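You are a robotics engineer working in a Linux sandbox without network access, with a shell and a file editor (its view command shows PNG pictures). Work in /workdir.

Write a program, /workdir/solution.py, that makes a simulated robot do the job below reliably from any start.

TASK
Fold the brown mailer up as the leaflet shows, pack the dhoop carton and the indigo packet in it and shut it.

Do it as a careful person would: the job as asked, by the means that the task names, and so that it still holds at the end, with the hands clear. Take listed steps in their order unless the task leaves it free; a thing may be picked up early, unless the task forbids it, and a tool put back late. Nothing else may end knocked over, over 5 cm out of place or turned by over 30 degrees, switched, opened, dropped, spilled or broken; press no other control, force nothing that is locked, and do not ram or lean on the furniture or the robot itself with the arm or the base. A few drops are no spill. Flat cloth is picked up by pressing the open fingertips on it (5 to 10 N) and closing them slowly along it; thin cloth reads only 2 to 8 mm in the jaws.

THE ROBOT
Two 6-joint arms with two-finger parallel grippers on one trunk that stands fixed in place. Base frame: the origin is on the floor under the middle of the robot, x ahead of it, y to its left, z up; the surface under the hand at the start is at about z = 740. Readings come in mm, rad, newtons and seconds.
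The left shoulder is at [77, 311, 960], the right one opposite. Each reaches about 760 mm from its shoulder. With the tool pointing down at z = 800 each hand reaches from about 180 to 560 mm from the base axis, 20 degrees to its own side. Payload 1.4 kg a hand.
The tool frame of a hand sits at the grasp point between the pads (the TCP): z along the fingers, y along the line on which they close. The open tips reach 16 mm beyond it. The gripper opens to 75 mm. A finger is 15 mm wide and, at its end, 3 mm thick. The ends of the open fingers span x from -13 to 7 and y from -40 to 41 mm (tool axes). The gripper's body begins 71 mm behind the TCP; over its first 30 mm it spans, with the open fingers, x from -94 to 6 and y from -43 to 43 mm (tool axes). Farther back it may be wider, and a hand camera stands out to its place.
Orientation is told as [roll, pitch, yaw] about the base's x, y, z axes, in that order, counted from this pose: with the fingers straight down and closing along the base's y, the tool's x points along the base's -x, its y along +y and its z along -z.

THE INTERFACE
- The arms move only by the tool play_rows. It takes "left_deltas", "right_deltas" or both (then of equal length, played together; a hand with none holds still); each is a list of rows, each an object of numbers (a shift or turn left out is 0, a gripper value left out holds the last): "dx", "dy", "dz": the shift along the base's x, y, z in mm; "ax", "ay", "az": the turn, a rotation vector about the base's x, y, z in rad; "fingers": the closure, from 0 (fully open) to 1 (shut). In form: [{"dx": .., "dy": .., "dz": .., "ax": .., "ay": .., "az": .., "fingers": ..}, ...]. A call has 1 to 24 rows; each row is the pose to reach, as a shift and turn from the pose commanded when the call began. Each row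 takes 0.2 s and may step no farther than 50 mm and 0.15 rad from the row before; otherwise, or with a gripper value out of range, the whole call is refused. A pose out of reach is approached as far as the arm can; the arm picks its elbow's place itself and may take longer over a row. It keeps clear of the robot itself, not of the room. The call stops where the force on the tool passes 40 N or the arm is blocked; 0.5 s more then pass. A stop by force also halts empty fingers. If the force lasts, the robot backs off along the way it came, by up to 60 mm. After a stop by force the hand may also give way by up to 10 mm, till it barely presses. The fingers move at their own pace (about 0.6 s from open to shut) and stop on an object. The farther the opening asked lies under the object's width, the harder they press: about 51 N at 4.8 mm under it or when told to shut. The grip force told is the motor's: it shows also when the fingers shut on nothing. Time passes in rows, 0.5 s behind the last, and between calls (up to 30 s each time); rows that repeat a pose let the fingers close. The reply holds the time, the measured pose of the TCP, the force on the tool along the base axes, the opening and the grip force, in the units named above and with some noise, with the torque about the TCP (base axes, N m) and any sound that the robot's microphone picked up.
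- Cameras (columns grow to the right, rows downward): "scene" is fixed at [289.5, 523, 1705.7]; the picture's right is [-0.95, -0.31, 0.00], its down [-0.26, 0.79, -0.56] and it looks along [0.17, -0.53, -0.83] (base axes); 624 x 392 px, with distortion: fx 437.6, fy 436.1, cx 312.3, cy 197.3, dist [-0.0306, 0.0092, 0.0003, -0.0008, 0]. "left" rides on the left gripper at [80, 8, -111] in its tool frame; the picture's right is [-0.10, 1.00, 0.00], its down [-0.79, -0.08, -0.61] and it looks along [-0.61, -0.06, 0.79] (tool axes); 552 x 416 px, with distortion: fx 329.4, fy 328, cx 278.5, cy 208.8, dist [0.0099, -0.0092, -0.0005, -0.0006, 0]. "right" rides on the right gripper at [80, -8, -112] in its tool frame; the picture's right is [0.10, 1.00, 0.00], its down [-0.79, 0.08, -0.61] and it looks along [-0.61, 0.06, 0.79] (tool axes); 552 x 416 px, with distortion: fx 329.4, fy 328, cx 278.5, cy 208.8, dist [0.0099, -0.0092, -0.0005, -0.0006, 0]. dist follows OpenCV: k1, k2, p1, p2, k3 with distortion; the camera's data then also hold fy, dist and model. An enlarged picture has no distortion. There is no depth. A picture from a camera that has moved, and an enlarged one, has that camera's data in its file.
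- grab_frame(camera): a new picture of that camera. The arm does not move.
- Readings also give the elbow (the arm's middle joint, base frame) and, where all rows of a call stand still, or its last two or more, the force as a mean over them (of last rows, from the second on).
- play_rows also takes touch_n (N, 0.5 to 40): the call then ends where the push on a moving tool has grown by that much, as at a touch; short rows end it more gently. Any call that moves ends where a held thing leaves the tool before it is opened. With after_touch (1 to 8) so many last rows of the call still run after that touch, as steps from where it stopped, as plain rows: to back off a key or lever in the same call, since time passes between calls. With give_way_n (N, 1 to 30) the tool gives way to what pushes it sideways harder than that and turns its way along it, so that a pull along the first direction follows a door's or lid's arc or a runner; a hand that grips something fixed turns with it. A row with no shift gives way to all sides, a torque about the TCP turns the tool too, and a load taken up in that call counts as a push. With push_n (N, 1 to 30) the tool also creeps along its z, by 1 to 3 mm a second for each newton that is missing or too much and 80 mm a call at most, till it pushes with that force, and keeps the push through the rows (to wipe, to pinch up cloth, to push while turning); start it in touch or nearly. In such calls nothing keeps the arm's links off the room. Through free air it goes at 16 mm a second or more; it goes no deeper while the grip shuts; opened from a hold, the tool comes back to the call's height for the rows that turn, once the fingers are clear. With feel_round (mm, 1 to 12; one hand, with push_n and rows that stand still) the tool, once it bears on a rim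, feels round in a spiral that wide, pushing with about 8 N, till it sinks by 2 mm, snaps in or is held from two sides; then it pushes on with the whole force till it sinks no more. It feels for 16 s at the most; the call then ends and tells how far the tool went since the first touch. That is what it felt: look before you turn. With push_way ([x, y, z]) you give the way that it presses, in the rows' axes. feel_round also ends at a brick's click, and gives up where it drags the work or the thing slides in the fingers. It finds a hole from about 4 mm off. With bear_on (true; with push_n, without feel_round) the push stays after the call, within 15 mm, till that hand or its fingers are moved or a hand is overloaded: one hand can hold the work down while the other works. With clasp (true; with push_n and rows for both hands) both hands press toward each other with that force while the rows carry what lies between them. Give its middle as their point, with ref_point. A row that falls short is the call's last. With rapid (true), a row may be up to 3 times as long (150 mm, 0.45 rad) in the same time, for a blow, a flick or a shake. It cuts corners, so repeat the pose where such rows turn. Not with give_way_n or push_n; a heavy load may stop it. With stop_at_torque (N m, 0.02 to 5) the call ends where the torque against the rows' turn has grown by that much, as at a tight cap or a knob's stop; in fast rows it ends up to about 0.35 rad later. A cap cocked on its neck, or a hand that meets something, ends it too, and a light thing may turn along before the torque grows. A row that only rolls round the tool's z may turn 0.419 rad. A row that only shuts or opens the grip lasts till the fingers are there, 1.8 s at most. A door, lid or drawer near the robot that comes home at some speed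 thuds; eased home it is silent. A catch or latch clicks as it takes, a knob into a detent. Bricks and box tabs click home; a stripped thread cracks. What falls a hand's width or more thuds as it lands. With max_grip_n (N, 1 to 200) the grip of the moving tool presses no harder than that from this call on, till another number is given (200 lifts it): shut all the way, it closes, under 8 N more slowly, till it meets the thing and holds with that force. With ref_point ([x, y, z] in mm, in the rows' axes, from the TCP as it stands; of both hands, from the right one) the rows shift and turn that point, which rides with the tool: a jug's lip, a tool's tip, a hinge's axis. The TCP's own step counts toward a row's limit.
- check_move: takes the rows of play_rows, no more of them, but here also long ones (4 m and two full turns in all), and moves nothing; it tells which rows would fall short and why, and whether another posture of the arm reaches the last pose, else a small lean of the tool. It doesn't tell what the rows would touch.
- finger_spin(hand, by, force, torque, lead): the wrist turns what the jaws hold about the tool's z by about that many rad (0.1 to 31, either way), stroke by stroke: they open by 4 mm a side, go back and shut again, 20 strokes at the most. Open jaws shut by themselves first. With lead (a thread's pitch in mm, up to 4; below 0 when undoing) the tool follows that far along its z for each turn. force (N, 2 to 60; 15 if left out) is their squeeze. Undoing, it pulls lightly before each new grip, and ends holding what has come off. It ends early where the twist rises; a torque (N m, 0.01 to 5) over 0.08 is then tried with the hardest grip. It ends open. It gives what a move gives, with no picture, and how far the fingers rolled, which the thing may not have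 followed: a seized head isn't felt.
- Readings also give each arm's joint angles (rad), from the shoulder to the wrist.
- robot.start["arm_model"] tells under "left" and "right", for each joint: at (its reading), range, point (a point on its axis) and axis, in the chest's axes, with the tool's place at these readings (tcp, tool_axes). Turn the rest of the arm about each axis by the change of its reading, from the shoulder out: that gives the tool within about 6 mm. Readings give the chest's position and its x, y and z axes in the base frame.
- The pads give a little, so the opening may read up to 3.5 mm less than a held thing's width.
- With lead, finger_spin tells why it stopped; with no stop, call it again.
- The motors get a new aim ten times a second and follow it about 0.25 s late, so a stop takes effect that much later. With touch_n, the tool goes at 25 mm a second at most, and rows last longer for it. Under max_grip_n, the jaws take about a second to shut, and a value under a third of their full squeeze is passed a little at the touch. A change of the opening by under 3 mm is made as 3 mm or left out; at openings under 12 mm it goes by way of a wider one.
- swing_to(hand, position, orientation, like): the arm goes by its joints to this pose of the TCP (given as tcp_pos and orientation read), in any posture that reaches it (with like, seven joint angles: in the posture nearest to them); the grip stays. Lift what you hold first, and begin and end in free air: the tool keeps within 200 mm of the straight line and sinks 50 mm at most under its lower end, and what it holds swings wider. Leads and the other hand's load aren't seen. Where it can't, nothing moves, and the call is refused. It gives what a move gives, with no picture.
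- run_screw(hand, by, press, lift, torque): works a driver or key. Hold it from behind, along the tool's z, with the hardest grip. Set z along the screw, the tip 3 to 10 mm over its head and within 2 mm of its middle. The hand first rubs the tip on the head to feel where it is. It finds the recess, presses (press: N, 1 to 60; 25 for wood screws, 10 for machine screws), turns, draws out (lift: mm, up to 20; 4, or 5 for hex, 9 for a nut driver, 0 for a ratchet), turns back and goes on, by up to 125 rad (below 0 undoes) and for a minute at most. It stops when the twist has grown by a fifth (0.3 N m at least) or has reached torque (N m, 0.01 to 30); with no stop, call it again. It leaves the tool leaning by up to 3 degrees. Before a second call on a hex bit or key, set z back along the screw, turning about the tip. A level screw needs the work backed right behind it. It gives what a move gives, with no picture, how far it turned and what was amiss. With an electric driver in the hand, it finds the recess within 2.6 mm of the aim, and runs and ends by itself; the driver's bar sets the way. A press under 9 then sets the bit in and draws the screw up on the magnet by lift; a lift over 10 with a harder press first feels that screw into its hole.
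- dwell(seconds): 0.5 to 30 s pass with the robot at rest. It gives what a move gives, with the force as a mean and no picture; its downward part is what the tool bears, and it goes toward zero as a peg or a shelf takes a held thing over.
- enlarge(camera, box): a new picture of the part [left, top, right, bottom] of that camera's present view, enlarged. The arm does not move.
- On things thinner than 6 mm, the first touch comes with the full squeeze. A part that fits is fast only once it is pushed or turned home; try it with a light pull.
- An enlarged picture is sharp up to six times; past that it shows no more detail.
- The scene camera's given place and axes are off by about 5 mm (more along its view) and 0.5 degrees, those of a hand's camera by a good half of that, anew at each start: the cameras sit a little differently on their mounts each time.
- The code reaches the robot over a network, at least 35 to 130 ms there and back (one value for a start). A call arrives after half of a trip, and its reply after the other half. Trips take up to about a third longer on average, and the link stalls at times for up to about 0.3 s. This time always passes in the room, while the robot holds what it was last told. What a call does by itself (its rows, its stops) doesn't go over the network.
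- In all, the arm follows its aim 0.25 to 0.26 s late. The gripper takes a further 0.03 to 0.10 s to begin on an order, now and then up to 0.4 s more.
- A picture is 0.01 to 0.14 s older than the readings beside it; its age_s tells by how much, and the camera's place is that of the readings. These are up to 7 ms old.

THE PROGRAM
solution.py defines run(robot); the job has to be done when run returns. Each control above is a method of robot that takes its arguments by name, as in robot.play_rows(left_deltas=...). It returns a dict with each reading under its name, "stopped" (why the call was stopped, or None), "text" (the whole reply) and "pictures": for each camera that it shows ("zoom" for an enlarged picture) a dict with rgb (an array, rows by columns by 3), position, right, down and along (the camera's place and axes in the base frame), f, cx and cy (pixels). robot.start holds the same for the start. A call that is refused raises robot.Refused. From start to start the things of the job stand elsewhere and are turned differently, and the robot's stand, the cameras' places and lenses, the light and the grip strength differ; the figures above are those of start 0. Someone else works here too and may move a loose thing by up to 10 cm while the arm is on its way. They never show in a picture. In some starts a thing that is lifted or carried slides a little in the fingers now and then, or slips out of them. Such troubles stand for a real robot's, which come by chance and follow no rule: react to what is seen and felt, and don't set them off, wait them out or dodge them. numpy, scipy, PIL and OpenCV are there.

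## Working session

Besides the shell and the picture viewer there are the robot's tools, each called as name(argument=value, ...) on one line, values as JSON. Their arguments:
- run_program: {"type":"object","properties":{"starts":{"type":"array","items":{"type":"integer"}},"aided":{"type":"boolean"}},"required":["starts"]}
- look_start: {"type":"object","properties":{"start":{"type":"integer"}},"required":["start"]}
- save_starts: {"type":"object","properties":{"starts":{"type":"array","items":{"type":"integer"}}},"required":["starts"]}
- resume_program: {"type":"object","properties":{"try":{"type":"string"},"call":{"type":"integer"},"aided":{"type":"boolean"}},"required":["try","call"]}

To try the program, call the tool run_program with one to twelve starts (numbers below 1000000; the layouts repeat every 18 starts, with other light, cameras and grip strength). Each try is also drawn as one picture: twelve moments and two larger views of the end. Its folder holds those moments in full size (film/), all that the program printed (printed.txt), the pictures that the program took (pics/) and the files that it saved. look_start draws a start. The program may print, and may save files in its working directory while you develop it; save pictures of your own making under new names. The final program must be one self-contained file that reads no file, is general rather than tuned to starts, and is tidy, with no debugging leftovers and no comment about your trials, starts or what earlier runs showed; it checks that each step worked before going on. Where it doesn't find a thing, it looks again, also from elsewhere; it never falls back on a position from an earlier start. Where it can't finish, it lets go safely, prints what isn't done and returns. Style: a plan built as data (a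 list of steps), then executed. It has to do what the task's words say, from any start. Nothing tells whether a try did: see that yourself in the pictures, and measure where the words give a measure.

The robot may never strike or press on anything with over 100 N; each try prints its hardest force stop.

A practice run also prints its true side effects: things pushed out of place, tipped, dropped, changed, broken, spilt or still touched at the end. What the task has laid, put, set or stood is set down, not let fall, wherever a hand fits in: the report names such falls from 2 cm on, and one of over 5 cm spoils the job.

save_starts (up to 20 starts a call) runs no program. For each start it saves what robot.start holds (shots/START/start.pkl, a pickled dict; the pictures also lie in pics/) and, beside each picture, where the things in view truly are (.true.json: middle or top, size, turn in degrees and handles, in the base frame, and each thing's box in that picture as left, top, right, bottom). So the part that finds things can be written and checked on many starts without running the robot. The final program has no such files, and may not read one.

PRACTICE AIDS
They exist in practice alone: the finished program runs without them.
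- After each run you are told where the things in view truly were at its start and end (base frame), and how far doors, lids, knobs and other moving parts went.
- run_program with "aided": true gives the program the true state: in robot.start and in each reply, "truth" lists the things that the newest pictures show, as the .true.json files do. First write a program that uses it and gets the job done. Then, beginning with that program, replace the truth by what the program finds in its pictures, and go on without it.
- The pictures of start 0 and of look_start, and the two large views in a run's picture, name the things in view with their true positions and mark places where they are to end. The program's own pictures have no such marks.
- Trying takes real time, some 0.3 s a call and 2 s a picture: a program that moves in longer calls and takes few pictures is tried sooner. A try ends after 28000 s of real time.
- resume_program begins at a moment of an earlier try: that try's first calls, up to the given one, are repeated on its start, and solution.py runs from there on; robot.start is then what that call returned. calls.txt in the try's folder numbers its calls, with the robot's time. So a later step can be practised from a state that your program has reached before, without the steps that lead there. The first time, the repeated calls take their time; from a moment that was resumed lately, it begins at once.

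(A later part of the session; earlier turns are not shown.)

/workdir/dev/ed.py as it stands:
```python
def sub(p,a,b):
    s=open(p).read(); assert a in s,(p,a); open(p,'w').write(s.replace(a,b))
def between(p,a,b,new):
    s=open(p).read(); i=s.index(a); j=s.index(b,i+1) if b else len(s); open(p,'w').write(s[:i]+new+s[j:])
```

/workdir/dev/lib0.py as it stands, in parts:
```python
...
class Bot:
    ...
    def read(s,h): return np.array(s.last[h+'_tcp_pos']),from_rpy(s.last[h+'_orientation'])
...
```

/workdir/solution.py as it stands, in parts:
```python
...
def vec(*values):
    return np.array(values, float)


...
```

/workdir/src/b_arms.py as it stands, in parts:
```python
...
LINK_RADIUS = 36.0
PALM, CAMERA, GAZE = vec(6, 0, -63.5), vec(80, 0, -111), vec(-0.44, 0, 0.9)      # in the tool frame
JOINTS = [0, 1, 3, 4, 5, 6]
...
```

```bash
cd /workdir && cat src/j_pack.py
```

```text
# ---------------------------------------------------------------------------------------------------
# Steps: the things to be packed
# ---------------------------------------------------------------------------------------------------

GENTLE = 8       # the grip on an item
HOVER = 120      # the distance from which an item is looked at before and after it is handled
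PLAIN_GRASPS = [(flip, ahead, 0) for ahead in (15, 0, 30, 45) for flip in (0, 180)]
SKEW_GRASPS = [(flip, ahead, lean) for lean in (0, 10, -10, 20, -20) for ahead in (0, 15, 30, -15, -30) for flip in (0, 180)]


def by_sides(place, grasp, opening=None, rise=0):
    """The aim that has an item's long sides between the fingertips."""
    flip, ahead, lean = grasp
    turn = place[:3, :3] @ about(Z, flip) @ about(X, lean) @ about(Y, -ahead) @ DOWN
    return Aim(apply(place, (0, 0, 7 + rise)), turn, opening, contact=(0, 0, TIP))


def way_to_item(place, grasp):
    return [by_sides(place, grasp, WIDEST).backed(distance) for distance in (HOVER, 0)]


def turned_like(place, other):
    """The same place of an item, with its ends named so that they point as in another."""
    return place if place[:3, 0] @ other[:3, 0] > 0 else place @ pose(about(Z, 180))


def nearer_hand(job, point):
    return 'left' if point[1] > job.lane else 'right'


def easy_to_pack(job, place):
    arm = job.hands.arms[nearer_hand(job, place[:3, 3])]
    return any(min(map(arm.room, way_to_item(place, grasp))) > 4 for grasp in PLAIN_GRASPS)


def clearance(job, points):
    """How far some points stay from where the blank and the hands on it will be during the folding."""
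    box, place = job.box, placed(job, 340)
    body, flaps, hands = (-128, 295, 148), (-64, 64, 236), (-50, 75, 275)       # least u, greatest u, greatest |v|
    zones = [(box, hands), (place, hands), (place.but(x=place['x'] + 45), hands)]
    zones += product(way_between(box, place), (body, flaps))
    gaps = []
    for shape, (near, far, wide) in zones:
        u, v, _ = apply(np.linalg.inv(shape.ground), points).T
        gaps.append(np.max([near - u, u - far, np.abs(v) - wide], axis=0).min(axis=0))
    return np.min(gaps, axis=0)


def look_at(job, spot):
    """A view of a spot on the table, from a camera that is clear of the shelf under the shoulders."""
    side = nearer_hand(job, spot)
    aims = [lookout(side, spot, *choice) for choice in product((380, 310), (10, 30, -10, -30), (10, 25, -10), (0, -50, 50))]
    aims = [replace(aim, contact=aim.contact + 40 * X) for aim in aims]
    aims = [aim for aim in aims if apply(aim.pose, CAMERA)[0] > SHELF_FRONT + 25]
    job.hands.travel({side: job.hands.arms[side].easiest(aims, lambda aim: [aim]), OTHER[side]: stand_by(OTHER[side])})
    return job.eyes.view(side)


def spots_on(side):
    return [vec(x, y * SIDES[side], TABLE) for y in (300, 120) for x in (450, 520, 380, 590, 310, 240)]


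def find_item(job, item):
    """Searches the table for an item, first where it was seen last."""
    last = [job.items[item][:3, 3]] if item in job.items else []
    for spot in last + spots_on(item.side) + spots_on(OTHER[item.side]):
        place = find_in_view(look_at(job, spot), item, spot)
        if place is not None:
            job.items[item] = place
            return place
    raise Trouble(f'the {item.name} is not to be seen')


def pick_up(job, item, grasps):
    """Grips an item once a close look has shown that it still lies where it did. Returns hand and grasp."""
    hands = job.hands
    for _ in range(4):
        place = job.items[item]
        side = nearer_hand(job, place[:3, 3])
        grasp = hands.arms[side].easiest(grasps, partial(way_to_item, place))
        hands.travel({side: way_to_item(place, grasp)[0], OTHER[side]: stand_by(OTHER[side])}, rest=3)
        seen = find_in_view(job.eyes.view(side), item, place[:3, 3])
        if seen is None:
            seen = find_item(job, item)
        job.items[item] = seen = turned_like(seen, place)
        if np.abs(item.corners(seen) - item.corners(place)).max() < 20:
            break
    else:
        raise Trouble(f'the {item.name} does not show in one place')
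    aim = by_sides(seen, grasp, WIDEST)
    hands.move({side: [aim.backed(45)]}, rest=0)
    hands.move({side: [aim]}, step=15, rest=2)
    if hands.tool(side)[2, 3] > aim.pose[2, 3] + 9:
        raise Trouble(f'the fingers did not get down beside the {item.name}')
    hands.insist(side, aim)
    hands.pinch([side], *item.widths, GENTLE)
    job.load = item, side, grasp
    return side, grasp


def put_down(job, place):
    """Lowers the carried item to `place`, and draws the fingers up along it."""
    hands, (item, side, grasp) = job.hands, job.load
    hands.move({side: [by_sides(place, grasp, rise=12)]}, step=20, rest=2)
    hands.check_grip([side], *item.widths)
    hands.move({side: [by_sides(place, grasp)]}, step=6, rest=2)
    hands.insist(side, by_sides(place, grasp), within=1.5)
    job.load, job.items[item] = None, place
    hands.set_jaws([side], item.size[1] + 7, rest=2)
    hands.move({side: [by_sides(place, grasp, rise=rise) for rise in (25, 100)]}, step=20, rest=0)


def put_back(job):
    """Returns an item that is still in the hand to where it was taken from."""
    if job.load and job.hands.opening(job.load[1]) > job.load[0].widths[0]:
        item, side, grasp = job.load
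        here = job.hands.here(side)
        job.hands.move({side: [here.shifted((TABLE + 125 - here.point[2]) * Z)]}, step=20, rest=0)
        job.hands.travel({side: by_sides(job.items[item], grasp, rise=100)})
        put_down(job, job.items[item])
    job.load = None


def free_places(job, item, side):
    """Places for an item on the bare table: first those out of the way, the nearest of them ahead."""
    here, grown = job.items[item], replace(item, size=np.add(item.size, 36))
    places = [pose(about(Z, turn) @ here[:3, :3], (x, job.lane + SIDES[side] * y, TABLE))
              for turn, x, y in product((0, 30, -30, 60, -60), range(300, 600, 15), range(180, 480, 15))]
    bare = np.zeros((len(places), 49))
    for spot in spots_on(side)[:3]:
        view = look_at(job, spot)
        points = np.array([grown.footprint(place) for place in places])
        bare += sample(bare_table(view), view.project(points.reshape(-1, 3))[0].reshape(-1, 49, 2))
    footprints = np.array([item.footprint(place) for place in places])
    x = footprints[..., 0]
    usable = (bare.min(axis=1) > 0.5) & (x.min(axis=1) > job.room[0] + 20) & (x.max(axis=1) < job.room[1] + 10)
    merits = np.minimum(clearance(job, footprints), 20) - 0.03 * np.abs(footprints - item.footprint(here)).max(axis=(1, 2))
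    return [places[index] for index in np.argsort(-merits) if usable[index] and merits[index] > -10]


def set_aside(job, item):
    """Moves an item to a better place, if it is in the way or hard to take and there is one."""
    hands, here = job.hands, find_item(job, item)
    if easy_to_pack(job, here) and clearance(job, item.footprint(here)) > 0:
        return
    places = free_places(job, item, nearer_hand(job, here[:3, 3]))
    if not places:
        return
    side, grasp = pick_up(job, item, PLAIN_GRASPS + SKEW_GRASPS)
    here = job.items[item]
    places = [turned_like(place, here) for place in places]
    place = next((place for place in places
                  if hands.arms[side].room(by_sides(place, grasp)) > 4 and easy_to_pack(job, place)), here)
    hands.move({side: [by_sides(each, grasp, rise=22) for each in (here, place)]}, step=25, rest=0)
    put_down(job, place)
    find_item(job, item)


def clear_the_way(job, item):
    set_aside(job, item)
    job.cleared.add(item)


def lay_in(job, item):
    """Lays an item crosswise into the middle of the mailer, on top of what is there."""
    hands, level = job.hands, 2 * HALF_CARD + sum(each.size[2] for each in job.packed)
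    if not easy_to_pack(job, find_item(job, item)):
        set_aside(job, item)
    side, grasp = pick_up(job, item, PLAIN_GRASPS)
    sign, other = SIDES[side], OTHER[side]

    def place():
        return job.box.ground @ pose(about(Z, grasp[0] - 90 * sign), level * Z)

    def carried(v, height):
        return by_sides(place(), grasp, rise=height - level).shifted(sign * v * job.box.ground[:3, 1])

    hands.move({side: [by_sides(job.items[item], grasp, rise=40)]}, step=20, rest=0)
    hands.check_grip([side], *item.widths)
    hands.travel({side: carried(225, 40), other: lookout(other, apply(job.box.ground, (10, 0, 30)))})
    job.look(sides=[other])
    hands.check_grip([side], *item.widths)
    hands.move({side: [carried(205, 86), carried(0, 86)], other: [stand_by(other)] * 2}, step=30, rest=2)
    hands.check_grip([side], *item.widths)
    hands.insist(side, carried(0, 86), (1, 1, 0), within=2.5)
    put_down(job, place())


def lies_inside(job, item):
    """Looks into the mailer from one place after another, till an item shows there."""
    job.look_over()
    for ahead, side in product((-10, 15), SIDES):
        job.hands.travel({side: lookout(side, apply(job.box.ground, (0, 0, 30)), 320, 15, ahead),
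                          OTHER[side]: stand_by(OTHER[side])})
        if share_inside(job.eyes.view(side), item, job.box) > 0.25:
            return True
    return False


def pack(job, item):
    if not (job.attempt and lies_inside(job, item)):
        lay_in(job, item)
        if not lies_inside(job, item):
            raise Trouble(f'the {item.name} is not in the mailer')
    job.packed.append(item)
```

resume_program(try="runs/111_start41", call=240, aided=true)

```text
start 41: the program ran to its end; ended at 833 s after 175 calls; force stops 0; side effects: none; picture: runs/112_start41/film.png
truly, at the start (base frame, mm): brown mailer middle [393.0, 37.0, 741.0], turned -84.0 degrees; dhoop carton middle [391.0, 367.0, 749.0], turned 173.0 degrees; brown mailer inside top [397.0, 38.0, 743.0], turned -84.0 degrees; indigo packet middle [427.0, -303.0, 751.0], turned -109.0 degrees; brown mailer right front ear middle [317.0, -86.0, 741.0], turned to -0.0 degrees (shut 90.0, open 0.0); brown mailer left wall top middle [376.0, 198.0, 741.0], turned to 0.0 degrees (shut 90.0, open 0.0); brown mailer left outer wall middle [380.0, 162.0, 741.0], turned to -0.0 degrees (shut 90.0, open 0.0); brown mailer left inner wall middle [372.0, 233.0, 741.0], turned to 0.0 degrees (shut 90.0, open 0.0); brown mailer left front ear middle [294.0, 143.0, 741.0], turned to -0.0 degrees (shut 90.0, open 0.0); brown mailer right outer wall middle [406.0, -88.0, 741.0], turned to -0.0 degrees (shut 90.0, open 0.0); brown mailer right wall top middle [409.0, -124.0, 741.0], turned to 0.0 degrees (shut 90.0, open 0.0); brown mailer front wall middle [304.0, 28.0, 741.0], turned to 0.0 degrees (shut 90.0, open 0.0); brown mailer right inner wall middle [413.0, -159.0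, 741.0], turned to 0.0 degrees (shut 90.0, open 0.0); brown mailer left back ear middle [468.0, 161.0, 741.0], turned to 0.0 degrees (shut 90.0, open 0.0); brown mailer right back ear middle [492.0, -68.0, 741.0], turned to 0.0 degrees (shut 90.0, open 0.0); brown mailer back wall middle [481.0, 46.0, 741.0], turned to -0.0 degrees (shut 90.0, open 0.0)
truly, at the end (base frame, mm): brown mailer middle [451.0, -3.0, 741.0], turned -85.0 degrees; brown mailer left wall top middle [443.0, 86.0, 807.0], turned to 88.8 degrees (shut 90.0, open 0.0); brown mailer right wall top middle [458.0, -93.0, 807.0], turned to 89.1 degrees (shut 90.0, open 0.0); brown mailer left lid wing middle [445.0, 73.0, 781.0], turned to 103.3 degrees (shut 90.0, open 0.0); brown mailer right lid wing middle [458.0, -80.0, 781.0], turned to 103.1 degrees (shut 90.0, open 0.0); brown mailer lid middle [451.0, -3.0, 804.0], turned to 91.3 degrees (shut 90.0, open 0.0); brown mailer right front ear middle [427.0, -96.0, 773.0], turned to 89.5 degrees (shut 90.0, open 0.0); brown mailer left outer wall middle [443.0, 90.0, 774.0], turned to 89.6 degrees (shut 90.0, open 0.0); brown mailer left inner wall middle [443.0, 83.0, 775.0], turned to 90.6 degrees (shut 90.0, open 0.0); brown mailer right inner wall middle [458.0, -90.0, 775.0], turned to 90.3 degrees (shut 90.0, open 0.0); brown mailer left front ear middle [411.0, 84.0, 773.0], turned to 89.5 degrees (shut 90.0, open 0.0); brown mailer right outer wall middle [459.0, -97.0, 774.0], turned to 89.6 degrees (shut 90.0, open 0.0); brown mailer front wall middle [394.0, -8.0, 774.0], turned to 89.3 degrees (shut 90.0, open 0.0); brown mailer tuck flap middle [397.0, -8.0, 773.0], turned to 88.3 degrees (shut 90.0, open 0.0); brown mailer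 back wall middle [506.0, 1.0, 774.0], turned to 91.1 degrees (shut 90.0, open 0.0); mailer leaflet middle [780.0, 82.0, 873.0], turned -85.0 degrees
truly, parts that move: brown mailer right front ear turns from 90 (shut) to 0 (open) degrees: -0 at the start, -6.7 to 145.4 on the way, 89.5 at the end; brown mailer left wall top turns from 90 (shut) to 0 (open) degrees: 0 at the start, -1.6 to 97.3 on the way, 88.8 at the end; brown mailer left outer wall turns from 90 (shut) to 0 (open) degrees: -0 at the start, -5.2 to 90.4 on the way, 89.6 at the end; brown mailer left inner wall turns from 90 (shut) to 0 (open) degrees: 0 at the start, 0 to 107.3 on the way, 90.6 at the end; brown mailer left front ear turns from 90 (shut) to 0 (open) degrees: -0 at the start, -6.7 to 145 on the way, 89.5 at the end; brown mailer right outer wall turns from 90 (shut) to 0 (open) degrees: -0 at the start, -5.2 to 90.4 on the way, 89.6 at the end; brown mailer right wall top turns from 90 (shut) to 0 (open) degrees: 0 at the start, 0 to 98.1 on the way, 89.1 at the end; brown mailer front wall turns from 90 (shut) to 0 (open) degrees: 0 at the start, -1.2 to 139.5 on the way, 89.3 at the end
```

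```bash
cd /workdir && ls runs | tail -3 && ./short_log runs/112_start41 0 40 | cut -c1-220; git status 2>/dev/null | head -3; grep -n "work_jaws" src/b_arms.py
```

```text
111_start57
111_start58
112_start41
225:        work_jaws = partial(self.play, {side: [(poses[side], opening)] for side in sides}, 45, rest, max_grip_n=grip)
227:            work_jaws()
230:            work_jaws()ls: cannot access '/workdir/runs/runs/112_start41*': No such file or directory
sed: can't read /log.txt: No such file or directory
```

```bash
cd /workdir && for s in 57 58; do echo == $s; grep -n -i "holds 0\|slip\|drop\|moved\|fell" runs/111_start$s/printed.txt | cut -c1-200 | head; ls runs/111_start$s; done; cat rep | head -30
```

```text
== 57
calls.txt
events.pkl
film
film.png
item0042.pkl
item0044.pkl
item0274.pkl
item0276.pkl
item0298.pkl
item0300.pkl
item0331.pkl
item0333.pkl
log.txt
look0047.pkl
look0050.pkl
look0057.pkl
look0066.pkl
look0086.pkl
look0102.pkl
look0108.pkl
look0119.pkl
look0130.pkl
look0138.pkl
look0149.pkl
look0160.pkl
look0165.pkl
look0175.pkl
look0187.pkl
look0223.pkl
look0237.pkl
look0272.pkl
look0282.pkl
look0294.pkl
look0310.pkl
look0318.pkl
look0321.pkl
look0342.pkl
look0354.pkl
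look0359.pkl
look0377.pkl
look0398.pkl
look0414.pkl
pics
printed.txt
solution.py
state.pkl
== 58
calls.txt
events.pkl
film
film.png
item0040.pkl
item0042.pkl
item0044.pkl
item0046.pkl
item0054.pkl
item0066.pkl
item0295.pkl
item0297.pkl
item0317.pkl
item0319.pkl
item0346.pkl
item0348.pkl
log.txt
look0069.pkl
look0072.pkl
look0079.pkl
look0088.pkl
look0108.pkl
look0124.pkl
look0130.pkl
look0141.pkl
look0152.pkl
look0160.pkl
look0171.pkl
look0182.pkl
look0187.pkl
look0196.pkl
look0208.pkl
look0244.pkl
look0258.pkl
look0293.pkl
look0304.pkl
look0313.pkl
look0333.pkl
look0336.pkl
look0356.pkl
look0367.pkl
look0372.pkl
look0390.pkl
look0413.pkl
look0429.pkl
pics
printed.txt
solution.py
state.pkl
#!/usr/bin/env python3
"""./rep [NNN] : one compact report per start"""
import sys,glob,re,os
os.chdir('/workdir'); n=sys.argv[1] if len(sys.argv)>1 else sorted(os.listdir('runs'))[-1][:3]
for d in sorted(glob.glob(f'runs/{n}*')):
    if not os.path.exists(d+'/log.txt'): continue
    L=open(d+'/log.txt').read().split('\n'); out=[]; call=''
    for l in L:
        if m:=re.search(r'(?:call|look|>>|item|inside) (\d+)',l): call=m[1]
        if l.startswith(('!!','CRASH')): out.append(f'   @{call} '+l[:170])
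        elif 'thud' in l or 'truth used' in l: out.append('   '+l.strip()[:120])
    st=[l for l in L if l.startswith('==')]; lk=[l for l in L if l.startswith(' look')]
    print(d[5:],st[-1][3:] if st else '',L[-2][:20]); print('\n'.join(out[:8]),end='\n'*bool(out))
    if lk: print('   last',re.sub(r' [lr](fe|be|o)=(8[7-9]|9[01])\b','',lk[-1])[6:200])
```

```bash
cd /workdir && ./rep 112; ./rep 111 | grep -v last; ./ev 111_start57 290 312 | cut -c1-200
```

```text
112_start41 shut the lid call 374 t=763 real 561 end real 721
   last 415 shut_lid q0.82 n530 err[1.9 -0.5 0.1] 451,-4,-0 y4.8 p0 r-0 L=91(-3) lw=103(-3) lt=89 li=91(-5)(+11) rw=103 rt=89 ri=90
111_start41 fold the left side wall call 182 t=404 real 632 end real 1130
   @242 !! fold the left side wall: stopped in row 5 (right hand): the force on the tool passed its limit at 40 N (the readings are from after the stop); the commanded pose is no
   @273 !! fold the left side wall: stopped in row 1 (right hand): the force on the tool passed its limit at 40 N (the readings are from after the stop); the commanded pose is no
   @364 !! fold the left side wall: the front and back walls do not stand upright
   @364 !! Not done: fold the left side wall; fold the right side wall; bring the mailer to the middle; pack the dhoop carton; pack the indigo packet; fold the wings; shut the li
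111_start42 shut the lid call 394 t=790 real 1243 end real 1366
111_start43 shut the lid call 358 t=723 real 1167 end real 1342
111_start44 shut the lid call 407 t=842 real 1369 end real 1498
   @201 !! fold the left side wall: the left hand holds 0.0 mm
   @323 !! pack the dhoop carton: the fingers did not get down beside the dhoop carton
111_start45 shut the lid call 401 t=783 real 1240 end real 1356
111_start51 shut the lid call 353 t=715 real 1191 end real 1297
111_start55 shut the lid call 372 t=753 real 1220 end real 1340
111_start57 shut the lid call 374 t=744 real 1209 end real 1325
   @310 !! pack the indigo packet: the right hand holds 0.0 mm
111_start58 shut the lid call 387 t=750 real 1203 end real 1315
   @319 !! pack the indigo packet: the right hand holds 0.0 mm
290 t590.9 l [390,-4,767] F[-1,0,5] w51.4 g0 r [330,-404,952] F[2,-1,0] w75.0 g0 
291 t592.7 l [387,-1,866] F[0,1,-2] w51.4 g0 r [330,-404,952] F[2,0,1] w75.0 g0 
292 t596.9 l [360,101,945] F[0,0,0] w75.0 g0 r [358,-84,951] F[-6,-1,-2] w75.0 g0 
295 t600.4 l [361,45,950] F[-2,1,-1] w75.0 g0 r [327,-405,949] F[1,0,1] w75.0 g0 
297 t603.6 l [333,402,953] F[-1,-1,0] w75.0 g0 r [444,-391,960] F[-7,2,-3] w75.0 g0 
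299 t607.4 l [328,406,952] F[1,1,1] w75.0 g0 r [524,-383,887] F[-2,0,0] w75.0 g0 
301 t608.5 l [328,406,952] F[2,1,1] w75.0 g0 r [533,-363,811] F[4,0,0] w75.0 g0 
302 t610.3 l [328,406,952] F[1,0,0] w75.0 g0 r [537,-352,772] F[-1,0,1] w75.0 g0 
303 t611.5 l [328,406,952] F[2,0,0] w75.0 g0 r [537,-351,770] F[0,0,1] w75.0 g0 
304 t612.6 l [328,406,952] F[2,0,-1] w75.0 g0 r [533,-350,765] F[1,0,0] w75.0 g0 
305 t614.0 l [328,406,952] F[0,2,0] w75.0 g0 r [536,-350,768] F[0,-1,0] w75.0 g0 
306 t618.2 l [328,406,952] F[0,0,0] w75.0 g0 r [536,-350,769] F[1,0,0] w48.9 g5 
307 t619.4 l [328,406,952] F[1,1,1] w75.0 g0 r [534,-352,802] F[0,0,-3] w48.9 g6 
308 t621.6 l [377,204,944] F[0,0,0] w75.0 g0 r [457,-255,808] F[-7,-1,1] w30.7 g0 stopped in row 6 (right hand): the held thing left the tool;
309 t623.2 l [359,98,949] F[-1,0,0] w75.0 g0 r [405,-216,808] F[0,-1,0] w0.0 g27 
311 t624.7 l [358,97,949] F[1,2,0] w75.0 g0 r [405,-216,808] F[1,0,0] w0.0 g44 
312 t625.9 l [358,97,949] F[1,0,0] w75.0 g0 r [405,-216,808] F[1,-1,-1] w0.0 g44 
```

```bash
cd /workdir && python3 - <<'E'
import sys; sys.path.insert(0,'dev')
from ed import *
sub('src/b_arms.py','PALM, CAMERA, GAZE = vec(6, 0, -63.5), vec(80, 0, -111), vec(-0.44, 0, 0.9) ','CAMERA, GAZE = vec(80, 0, -111), vec(-0.44, 0, 0.9) ')
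E
grep -rn "PALM" dev/*.py b | head -3
./b && cp -r src /tmp/src_113 && python3 -c "import ast;ast.parse(open('solution.py').read())"
```

```text
(no output)
```

run_program(starts=[106,107,108,109,110,111,112,113,118,119,121,122], aided=true)

```text
start 106: the program ran to its end; ended at 842 s after 418 calls; force stops 0; side effects: none; picture: runs/113_start106/film.png
truly, at the start (base frame, mm): brown mailer middle [361.0, -9.0, 741.0], turned -59.0 degrees; dhoop carton middle [348.0, 294.0, 749.0], turned -9.0 degrees; brown mailer inside top [364.0, -7.0, 743.0], turned -59.0 degrees; indigo packet middle [407.0, -253.0, 751.0], turned -74.0 degrees; brown mailer left back ear middle [377.0, 135.0, 741.0], turned to 0.0 degrees (shut 90.0, open 0.0); brown mailer left wall top middle [277.0, 130.0, 741.0], turned to 0.0 degrees (shut 90.0, open 0.0); brown mailer left outer wall middle [296.0, 99.0, 741.0], turned to -0.0 degrees (shut 90.0, open 0.0); brown mailer left lid wing middle [458.0, 173.0, 741.0], turned to 0.0 degrees (shut 90.0, open 0.0); brown mailer left inner wall middle [259.0, 160.0, 741.0], turned to 0.0 degrees (shut 90.0, open 0.0); brown mailer back wall middle [437.0, 37.0, 741.0], turned to -0.0 degrees (shut 90.0, open 0.0); brown mailer lid middle [512.0, 82.0, 741.0], turned to -0.0 degrees (shut 90.0, open 0.0); brown mailer left front ear middle [227.0, 44.0, 741.0], turned to -0.0 degrees (shut 90.0, open 0.0); brown mailer tuck flap middle [584.0, 125.0, 741.0], turned to -0.0 degrees (shut 90.0, open 0.0); brown mailer front wall middle [285.0, -55.0, 741.0], turned to 0.0 degrees (shut 90.0, open 0.0); brown mailer right back ear middle [496.0, -62.0, 741.0], turned to 0.0 degrees (shut 90.0, open 0.0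); brown mailer right lid wing middle [567.0, -9.0, 741.0], turned to 0.0 degrees (shut 90.0, open 0.0)
truly, at the end (base frame, mm): brown mailer middle [449.0, -9.0, 741.0], turned -84.0 degrees; brown mailer left wall top middle [440.0, 81.0, 807.0], turned to 88.3 degrees (shut 90.0, open 0.0); brown mailer right wall top middle [458.0, -99.0, 807.0], turned to 89.1 degrees (shut 90.0, open 0.0); brown mailer left lid wing middle [443.0, 67.0, 781.0], turned to 103.3 degrees (shut 90.0, open 0.0); brown mailer right lid wing middle [458.0, -85.0, 781.0], turned to 103.1 degrees (shut 90.0, open 0.0); brown mailer lid middle [449.0, -9.0, 804.0], turned to 91.3 degrees (shut 90.0, open 0.0); brown mailer left outer wall middle [440.0, 84.0, 774.0], turned to 89.6 degrees (shut 90.0, open 0.0); brown mailer left inner wall middle [440.0, 77.0, 775.0], turned to 91.0 degrees (shut 90.0, open 0.0); brown mailer right front ear middle [427.0, -102.0, 773.0], turned to 89.5 degrees (shut 90.0, open 0.0); brown mailer left front ear middle [408.0, 78.0, 773.0], turned to 89.5 degrees (shut 90.0, open 0.0); brown mailer right inner wall middle [458.0, -95.0, 775.0], turned to 90.3 degrees (shut 90.0, open 0.0); brown mailer right outer wall middle [459.0, -102.0, 774.0], turned to 89.6 degrees (shut 90.0, open 0.0); brown mailer front wall middle [393.0, -15.0, 774.0], turned to 89.3 degrees (shut 90.0, open 0.0); brown mailer tuck flap middle [396.0, -14.0, 773.0], turned to 88.3 degrees (shut 90.0, open 0.0); brown mailer back wall middle [505.0, -3.0, 774.0], turned to 91.1 degrees (shut 90.0, open 0.0); mailer leaflet middle [747.0, 16.0, 873.0], turned -91.0 degrees
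truly, parts that move: brown mailer left back ear turns from 90 (shut) to 0 (open) degrees: 0 at the start, -17 to 144.9 on the way, 89.5 at the end; brown mailer left wall top turns from 90 (shut) to 0 (open) degrees: 0 at the start, -0.4 to 98.9 on the way, 88.3 at the end; brown mailer left outer wall turns from 90 (shut) to 0 (open) degrees: -0 at the start, -5.1 to 90.4 on the way, 89.6 at the end; brown mailer left lid wing turns from 90 (shut) to 0 (open) degrees: 0 at the start, -1.4 to 172 on the way, 103.3 at the end; brown mailer left inner wall turns from 90 (shut) to 0 (open) degrees: 0 at the start, 0 to 111.2 on the way, 91 at the end; brown mailer back wall turns from 90 (shut) to 0 (open) degrees: -0 at the start, -0.2 to 143.8 on the way, 91.1 at the end; brown mailer lid turns from 90 (shut) to 0 (open) degrees: -0 at the start, -72.9 to 91.3 on the way, 91.3 at the end; brown mailer left front ear turns from 90 (shut) to 0 (open) degrees: -0 at the start, -6.3 to 145 on the way, 89.5 at the end

start 107: the program ran to its end; ended at 934 s after 453 calls; force stops 0; side effects: none; picture: runs/113_start107/film.png
truly, at the start (base frame, mm): brown mailer middle [380.0, 66.0, 741.0], turned -121.0 degrees; dhoop carton middle [471.0, 373.0, 749.0], turned -153.0 degrees; brown mailer inside top [384.0, 64.0, 743.0], turned -121.0 degrees; indigo packet middle [461.0, -221.0, 751.0], turned 45.0 degrees; yellow t-shirt middle [494.0, -760.0, 742.0], its own corners (two of the hem, then the upper outer ends) [[289.0, -911.0, 742.0], [290.0, -610.0, 743.0], [596.0, -530.0, 743.0], [596.0, -991.0, 743.0]], the middle of its top edge [675.0, -760.0, 742.0], 100% lying open; brown mailer left front ear middle [365.0, 210.0, 741.0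], turned to -0.0 degrees (shut 90.0, open 0.0); brown mailer left inner wall middle [483.0, 234.0, 741.0], turned to 0.0 degrees (shut 90.0, open 0.0); brown mailer right lid wing middle [476.0, -116.0, 741.0], turned to 0.0 degrees (shut 90.0, open 0.0); brown mailer right inner wall middle [277.0, -102.0, 741.0], turned to 0.0 degrees (shut 90.0, open 0.0); brown mailer left wall top middle [465.0, 204.0, 741.0], turned to 0.0 degrees (shut 90.0, open 0.0)
truly, at the end (base frame, mm): brown mailer middle [449.0, -5.0, 741.0], turned -83.0 degrees; brown mailer left wall top middle [438.0, 85.0, 807.0], turned to 87.9 degrees (shut 90.0, open 0.0); brown mailer right wall top middle [460.0, -95.0, 807.0], turned to 89.5 degrees (shut 90.0, open 0.0); brown mailer left lid wing middle [441.0, 71.0, 781.0], turned to 103.3 degrees (shut 90.0, open 0.0); brown mailer right lid wing middle [460.0, -81.0, 781.0], turned to 103.1 degrees (shut 90.0, open 0.0); brown mailer left inner wall middle [439.0, 81.0, 775.0], turned to 91.4 degrees (shut 90.0, open 0.0); brown mailer left outer wall middle [438.0, 88.0, 774.0], turned to 89.6 degrees (shut 90.0, open 0.0); brown mailer lid middle [450.0, -5.0, 804.0], turned to 91.3 degrees (shut 90.0, open 0.0); brown mailer right front ear middle [429.0, -98.0, 773.0], turned to 89.5 degrees (shut 90.0, open 0.0); brown mailer left front ear middle [407.0, 81.0, 773.0], turned to 89.5 degrees (shut 90.0, open 0.0); brown mailer right inner wall middle [460.0, -91.0, 775.0], turned to 89.9 degrees (shut 90.0, open 0.0); brown mailer right outer wall middle [461.0, -98.0, 774.0], turned to 89.6 degrees (shut 90.0, open 0.0); brown mailer front wall middle [393.0, -12.0, 774.0], turned to 89.2 degrees (shut 90.0, open 0.0); brown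 mailer tuck flap middle [396.0, -11.0, 773.0], turned to 88.3 degrees (shut 90.0, open 0.0); brown mailer back wall middle [505.0, 2.0, 774.0], turned to 91.1 degrees (shut 90.0, open 0.0); mailer leaflet middle [820.0, 31.0, 873.0], turned -95.0 degrees
truly, parts that move: brown mailer left front ear turns from 90 (shut) to 0 (open) degrees: -0 at the start, -6.2 to 144.9 on the way, 89.5 at the end; brown mailer left inner wall turns from 90 (shut) to 0 (open) degrees: 0 at the start, 0 to 109.4 on the way, 91.4 at the end; brown mailer right lid wing turns from 90 (shut) to 0 (open) degrees: 0 at the start, -1.1 to 172 on the way, 103.1 at the end; brown mailer right inner wall turns from 90 (shut) to 0 (open) degrees: 0 at the start, 0 to 106.3 on the way, 89.9 at the end; brown mailer left wall top turns from 90 (shut) to 0 (open) degrees: 0 at the start, -0.2 to 97 on the way, 87.9 at the end; brown mailer front wall turns from 90 (shut) to 0 (open) degrees: 0 at the start, -1.5 to 139.1 on the way, 89.2 at the end; brown mailer left outer wall turns from 90 (shut) to 0 (open) degrees: -0 at the start, -4.7 to 90.5 on the way, 89.6 at the end; brown mailer right front ear turns from 90 (shut) to 0 (open) degrees: -0 at the start, -6.2 to 145.5 on the way, 89.5 at the end

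start 108: the program ran to its end; ended at 848 s after 417 calls; force stops 0; side effects: none; picture: runs/113_start108/film.png
truly, at the start (base frame, mm): brown mailer middle [413.0, -31.0, 741.0], turned -110.0 degrees; dhoop carton middle [397.0, 266.0, 749.0], turned -153.0 degrees; brown mailer inside top [417.0, -32.0, 743.0], turned -110.0 degrees; indigo packet middle [637.0, -256.0, 751.0], turned -96.0 degrees; brown mailer left front ear middle [370.0, 107.0, 741.0], turned to -0.0 degrees (shut 90.0, open 0.0); brown mailer front wall middle [330.0, -1.0, 741.0], turned to 0.0 degrees (shut 90.0, open 0.0); brown mailer left outer wall middle [456.0, 87.0, 741.0], turned to -0.0 degrees (shut 90.0, open 0.0); brown mailer left wall top middle [468.0, 121.0, 741.0], turned to 0.0 degrees (shut 90.0, open 0.0); brown mailer left inner wall middle [480.0, 154.0, 741.0], turned to 0.0 degrees (shut 90.0, open 0.0); brown mailer right front ear middle [291.0, -109.0, 741.0], turned to -0.0 degrees (shut 90.0, open 0.0); brown mailer left back ear middle [535.0, 47.0, 741.0], turned to 0.0 degrees (shut 90.0, open 0.0); brown mailer back wall middle [497.0, -62.0, 741.0], turned to -0.0 degrees (shut 90.0, open 0.0); brown mailer right outer wall middle [370.0, -149.0, 741.0], turned to -0.0 degrees (shut 90.0, open 0.0); brown mailer right wall top middle [358.0, -183.0, 741.0], turned to 0.0 degrees (shut 90.0, open 0.0); brown mailer right back ear middle [456.0, -169.0, 741.0], turned to 0.0 degrees (shut 90.0, open 0.0); brown mailer right inner wall middle [345.0, -216.0, 741.0], turned to 0.0 degrees (shut 90.0, open 0.0)
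truly, at the end (base frame, mm): brown mailer middle [450.0, -5.0, 741.0], turned -84.0 degrees; brown mailer left wall top middle [440.0, 85.0, 807.0], turned to 87.9 degrees (shut 90.0, open 0.0); brown mailer right wall top middle [460.0, -95.0, 807.0], turned to 89.7 degrees (shut 90.0, open 0.0); brown mailer left lid wing middle [443.0, 71.0, 781.0], turned to 103.3 degrees (shut 90.0, open 0.0); brown mailer right lid wing middle [460.0, -81.0, 781.0], turned to 103.1 degrees (shut 90.0, open 0.0); brown mailer left inner wall middle [441.0, 81.0, 775.0], turned to 91.4 degrees (shut 90.0, open 0.0); brown mailer left outer wall middle [440.0, 88.0, 774.0], turned to 89.6 degrees (shut 90.0, open 0.0); brown mailer lid middle [451.0, -5.0, 804.0], turned to 91.3 degrees (shut 90.0, open 0.0); brown mailer right front ear middle [429.0, -98.0, 773.0], turned to 89.5 degrees (shut 90.0, open 0.0); brown mailer left front ear middle [409.0, 81.0, 773.0], turned to 89.5 degrees (shut 90.0, open 0.0); brown mailer right inner wall middle [460.0, -91.0, 775.0], turned to 89.7 degrees (shut 90.0, open 0.0); brown mailer right outer wall middle [461.0, -98.0, 774.0], turned to 89.6 degrees (shut 90.0, open 0.0); brown mailer front wall middle [394.0, -11.0, 774.0], turned to 89.2 degrees (shut 90.0, open 0.0); brown mailer tuck flap middle [397.0, -11.0, 773.0], turned to 88.3 degrees (shut 90.0, open 0.0); brown mailer back wall middle [506.0, 1.0, 774.0], turned to 91.1 degrees (shut 90.0, open 0.0); mailer leaflet middle [841.0, 19.0, 873.0], turned -89.0 degrees
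truly, parts that move: brown mailer left front ear turns from 90 (shut) to 0 (open) degrees: -0 at the start, -6.5 to 145 on the way, 89.5 at the end; brown mailer front wall turns from 90 (shut) to 0 (open) degrees: 0 at the start, -1.2 to 139.2 on the way, 89.2 at the end; brown mailer left outer wall turns from 90 (shut) to 0 (open) degrees: -0 at the start, -4 to 90.7 on the way, 89.6 at the end; brown mailer left wall top turns from 90 (shut) to 0 (open) degrees: 0 at the start, -0.4 to 94.7 on the way, 87.9 at the end; brown mailer left inner wall turns from 90 (shut) to 0 (open) degrees: 0 at the start, 0 to 111.5 on the way, 91.4 at the end; brown mailer right front ear turns from 90 (shut) to 0 (open) degrees: -0 at the start, -6.5 to 145.4 on the way, 89.5 at the end; brown mailer left back ear turns from 90 (shut) to 0 (open) degrees: 0 at the start, -21.8 to 145.1 on the way, 89.5 at the end; brown mailer back wall turns from 90 (shut) to 0 (open) degrees: -0 at the start, -0.4 to 145.7 on the way, 91.1 at the end

start 109: the program ran to its end; ended at 809 s after 408 calls; force stops 0; side effects: none; picture: runs/113_start109/film.png
truly, at the start (base frame, mm): brown mailer middle [332.0, 98.0, 741.0], turned -103.0 degrees; dhoop carton middle [603.0, 239.0, 749.0], turned 90.0 degrees; brown mailer inside top [336.0, 97.0, 743.0], turned -103.0 degrees; indigo packet middle [561.0, -287.0, 751.0], turned -27.0 degrees; brown mailer left outer wall middle [361.0, 221.0, 741.0], turned to -0.0 degrees (shut 90.0, open 0.0); brown mailer left front ear middle [273.0, 231.0, 741.0], turned to -0.0 degrees (shut 90.0, open 0.0); brown mailer left wall top middle [369.0, 256.0, 741.0], turned to 0.0 degrees (shut 90.0, open 0.0); brown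 mailer left inner wall middle [377.0, 290.0, 741.0], turned to 0.0 degrees (shut 90.0, open 0.0); brown mailer left back ear middle [444.0, 190.0, 741.0], turned to 0.0 degrees (shut 90.0, open 0.0); brown mailer front wall middle [245.0, 119.0, 741.0], turned to 0.0 degrees (shut 90.0, open 0.0); brown mailer back wall middle [418.0, 78.0, 741.0], turned to -0.0 degrees (shut 90.0, open 0.0); brown mailer left lid wing middle [528.0, 161.0, 741.0], turned to 0.0 degrees (shut 90.0, open 0.0); brown mailer lid middle [503.0, 58.0, 741.0], turned to -0.0 degrees (shut 90.0, open 0.0); brown mailer right outer wall middle [302.0, -24.0, 741.0], turned to -0.0 degrees (shut 90.0, open 0.0); brown mailer right back ear middle [390.0, -34.0, 741.0], turned to 0.0 degrees (shut 90.0, open 0.0); brown mailer right lid wing middle [479.0, -46.0, 741.0], turned to 0.0 degrees (shut 90.0, open 0.0)
truly, at the end (base frame, mm): brown mailer middle [447.0, -3.0, 741.0], turned -83.0 degrees; brown mailer left wall top middle [437.0, 86.0, 807.0], turned to 88.3 degrees (shut 90.0, open 0.0); brown mailer right wall top middle [458.0, -93.0, 807.0], turned to 89.1 degrees (shut 90.0, open 0.0); brown mailer left lid wing middle [440.0, 73.0, 781.0], turned to 103.3 degrees (shut 90.0, open 0.0); brown mailer right lid wing middle [458.0, -79.0, 781.0], turned to 103.1 degrees (shut 90.0, open 0.0); brown mailer left inner wall middle [437.0, 82.0, 775.0], turned to 91.1 degrees (shut 90.0, open 0.0); brown mailer left outer wall middle [437.0, 89.0, 774.0], turned to 89.6 degrees (shut 90.0, open 0.0); brown mailer right front ear middle [426.0, -97.0, 773.0], turned to 89.5 degrees (shut 90.0, open 0.0); brown mailer left front ear middle [405.0, 82.0, 773.0], turned to 89.5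 degrees (shut 90.0, open 0.0); brown mailer lid middle [448.0, -3.0, 804.0], turned to 91.3 degrees (shut 90.0, open 0.0); brown mailer right inner wall middle [458.0, -89.0, 775.0], turned to 90.2 degrees (shut 90.0, open 0.0); brown mailer right outer wall middle [458.0, -96.0, 774.0], turned to 89.6 degrees (shut 90.0, open 0.0); brown mailer front wall middle [391.0, -10.0, 774.0], turned to 89.3 degrees (shut 90.0, open 0.0); brown mailer tuck flap middle [394.0, -10.0, 773.0], turned to 88.3 degrees (shut 90.0, open 0.0); brown mailer back wall middle [503.0, 3.0, 774.0], turned to 91.1 degrees (shut 90.0, open 0.0); mailer leaflet middle [777.0, 19.0, 873.0], turned -87.0 degrees
truly, parts that move: brown mailer left outer wall turns from 90 (shut) to 0 (open) degrees: -0 at the start, -5.3 to 90.4 on the way, 89.6 at the end; brown mailer left front ear turns from 90 (shut) to 0 (open) degrees: -0 at the start, -6.7 to 144.7 on the way, 89.5 at the end; brown mailer left wall top turns from 90 (shut) to 0 (open) degrees: 0 at the start, 0 to 98.9 on the way, 88.3 at the end; brown mailer left inner wall turns from 90 (shut) to 0 (open) degrees: 0 at the start, 0 to 106.4 on the way, 91.1 at the end; brown mailer left back ear turns from 90 (shut) to 0 (open) degrees: 0 at the start, -21.5 to 145 on the way, 89.5 at the end; brown mailer front wall turns from 90 (shut) to 0 (open) degrees: 0 at the start, -1.3 to 139.4 on the way, 89.3 at the end; brown mailer back wall turns from 90 (shut) to 0 (open) degrees: -0 at the start, -0 to 145.6 on the way, 91.1 at the end; brown mailer left lid wing turns from 90 (shut) to 0 (open) degrees: 0 at the start, -4.6 to 172 on the way, 103.3 at the end

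start 110: the program ran to its end; ended at 946 s after 466 calls; force stops 0; side effects: none; picture: runs/113_start110/film.png
truly, at the start (base frame, mm): brown mailer middle [345.0, 46.0, 741.0], turned -83.0 degrees; dhoop carton middle [416.0, 356.0, 749.0], turned -131.0 degrees; indigo packet middle [522.0, -187.0, 751.0], turned -137.0 degrees; brown mailer left inner wall middle [320.0, 241.0, 741.0], turned to 0.0 degrees (shut 90.0, open 0.0); brown mailer right inner wall middle [370.0, -150.0, 741.0], turned to 0.0 degrees (shut 90.0, open 0.0); brown mailer left wall top middle [324.0, 206.0, 741.0], turned to 0.0 degrees (shut 90.0, open 0.0); brown mailer right wall top middle [365.0, -115.0, 741.0], turned to 0.0 degrees (shut 90.0, open 0.0); brown mailer left outer wall middle [329.0, 171.0, 741.0], turned to -0.0 degrees (shut 90.0, open 0.0)
truly, at the end (base frame, mm): brown mailer middle [456.0, -2.0, 741.0], turned -82.0 degrees; brown mailer left wall top middle [443.0, 87.0, 807.0], turned to 85.1 degrees (shut 90.0, open 0.0); brown mailer right wall top middle [469.0, -92.0, 807.0], turned to 89.2 degrees (shut 90.0, open 0.0); brown mailer left lid wing middle [446.0, 73.0, 781.0], turned to 103.3 degrees (shut 90.0, open 0.0); brown mailer right lid wing middle [468.0, -78.0, 781.0], turned to 103.1 degrees (shut 90.0, open 0.0); brown mailer lid middle [456.0, -2.0, 804.0], turned to 91.4 degrees (shut 90.0, open 0.0); brown mailer right front ear middle [437.0, -96.0, 773.0], turned to 89.5 degrees (shut 90.0, open 0.0); brown mailer left inner wall middle [444.0, 83.0, 775.0], turned to 94.3 degrees (shut 90.0, open 0.0); brown mailer left outer wall middle [443.0, 90.0, 774.0], turned to 89.6 degrees (shut 90.0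, open 0.0); brown mailer left front ear middle [412.0, 82.0, 773.0], turned to 89.5 degrees (shut 90.0, open 0.0); brown mailer right inner wall middle [468.0, -88.0, 775.0], turned to 90.1 degrees (shut 90.0, open 0.0); brown mailer right outer wall middle [469.0, -95.0, 774.0], turned to 89.6 degrees (shut 90.0, open 0.0); brown mailer front wall middle [400.0, -11.0, 774.0], turned to 89.3 degrees (shut 90.0, open 0.0); brown mailer tuck flap middle [403.0, -10.0, 773.0], turned to 88.2 degrees (shut 90.0, open 0.0); brown mailer back wall middle [511.0, 6.0, 774.0], turned to 91.1 degrees (shut 90.0, open 0.0); mailer leaflet middle [781.0, 30.0, 873.0], turned -94.0 degrees
truly, parts that move: brown mailer left inner wall turns from 90 (shut) to 0 (open) degrees: 0 at the start, 0 to 110.5 on the way, 94.3 at the end; brown mailer right inner wall turns from 90 (shut) to 0 (open) degrees: 0 at the start, 0 to 105.7 on the way, 90.1 at the end; brown mailer left wall top turns from 90 (shut) to 0 (open) degrees: 0 at the start, 0 to 87.4 on the way, 85.1 at the end; brown mailer right wall top turns from 90 (shut) to 0 (open) degrees: 0 at the start, 0 to 90.4 on the way, 89.2 at the end; brown mailer left outer wall turns from 90 (shut) to 0 (open) degrees: -0 at the start, -5.1 to 90.5 on the way, 89.6 at the end; brown mailer left back ear turns from 90 (shut) to 0 (open) degrees: 0 at the start, -16.9 to 145.2 on the way, 89.5 at the end; brown mailer left front ear turns from 90 (shut) to 0 (open) degrees: -0 at the start, -6.5 to 145.3 on the way, 89.5 at the end; brown mailer back wall turns from 90 (shut) to 0 (open) degrees: -0 at the start, -0 to 143.8 on the way, 91.1 at the end

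start 111: the program ran to its end; ended at 827 s after 413 calls; force stops 0; side effects: none; picture: runs/113_start111/film.png
truly, at the start (base frame, mm): brown mailer middle [452.0, 93.0, 741.0], turned -66.0 degrees; dhoop carton middle [499.0, 363.0, 749.0], turned -39.0 degrees; brown mailer inside top [455.0, 94.0, 743.0], turned -66.0 degrees; indigo packet middle [536.0, -344.0, 751.0], turned -102.0 degrees; brown mailer left inner wall middle [371.0, 273.0, 741.0], turned to 0.0 degrees (shut 90.0, open 0.0); brown mailer left wall top middle [386.0, 241.0, 741.0], turned to 0.0 degrees (shut 90.0, open 0.0); brown mailer left outer wall middle [400.0, 208.0, 741.0], turned to -0.0 degrees (shut 90.0, open 0.0); brown mailer left front ear middle [325.0, 162.0, 741.0], turned to -0.0 degrees (shut 90.0, open 0.0); brown mailer left back ear middle [485.0, 234.0, 741.0], turned to 0.0 degrees (shut 90.0, open 0.0)
truly, at the end (base frame, mm): brown mailer middle [444.0, -8.0, 741.0], turned -84.0 degrees; brown mailer left wall top middle [436.0, 82.0, 807.0], turned to 88.7 degrees (shut 90.0, open 0.0); brown mailer right wall top middle [453.0, -98.0, 807.0], turned to 88.3 degrees (shut 90.0, open 0.0); brown mailer left lid wing middle [438.0, 68.0, 781.0], turned to 103.3 degrees (shut 90.0, open 0.0); brown mailer right lid wing middle [453.0, -84.0, 781.0], turned to 103.1 degrees (shut 90.0, open 0.0); brown mailer left inner wall middle [436.0, 78.0, 775.0], turned to 90.7 degrees (shut 90.0, open 0.0); brown mailer left outer wall middle [435.0, 85.0, 774.0], turned to 89.6 degrees (shut 90.0, open 0.0); brown mailer left front ear middle [404.0, 79.0, 773.0], turned to 89.5 degrees (shut 90.0, open 0.0); brown mailer lid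 middle [445.0, -8.0, 804.0], turned to 91.3 degrees (shut 90.0, open 0.0); brown mailer right front ear middle [421.0, -101.0, 773.0], turned to 89.5 degrees (shut 90.0, open 0.0); brown mailer right inner wall middle [453.0, -94.0, 775.0], turned to 91.1 degrees (shut 90.0, open 0.0); brown mailer right outer wall middle [453.0, -101.0, 774.0], turned to 89.6 degrees (shut 90.0, open 0.0); brown mailer front wall middle [388.0, -13.0, 774.0], turned to 89.3 degrees (shut 90.0, open 0.0); brown mailer tuck flap middle [391.0, -13.0, 773.0], turned to 88.3 degrees (shut 90.0, open 0.0); brown mailer back wall middle [500.0, -2.0, 774.0], turned to 91.1 degrees (shut 90.0, open 0.0)
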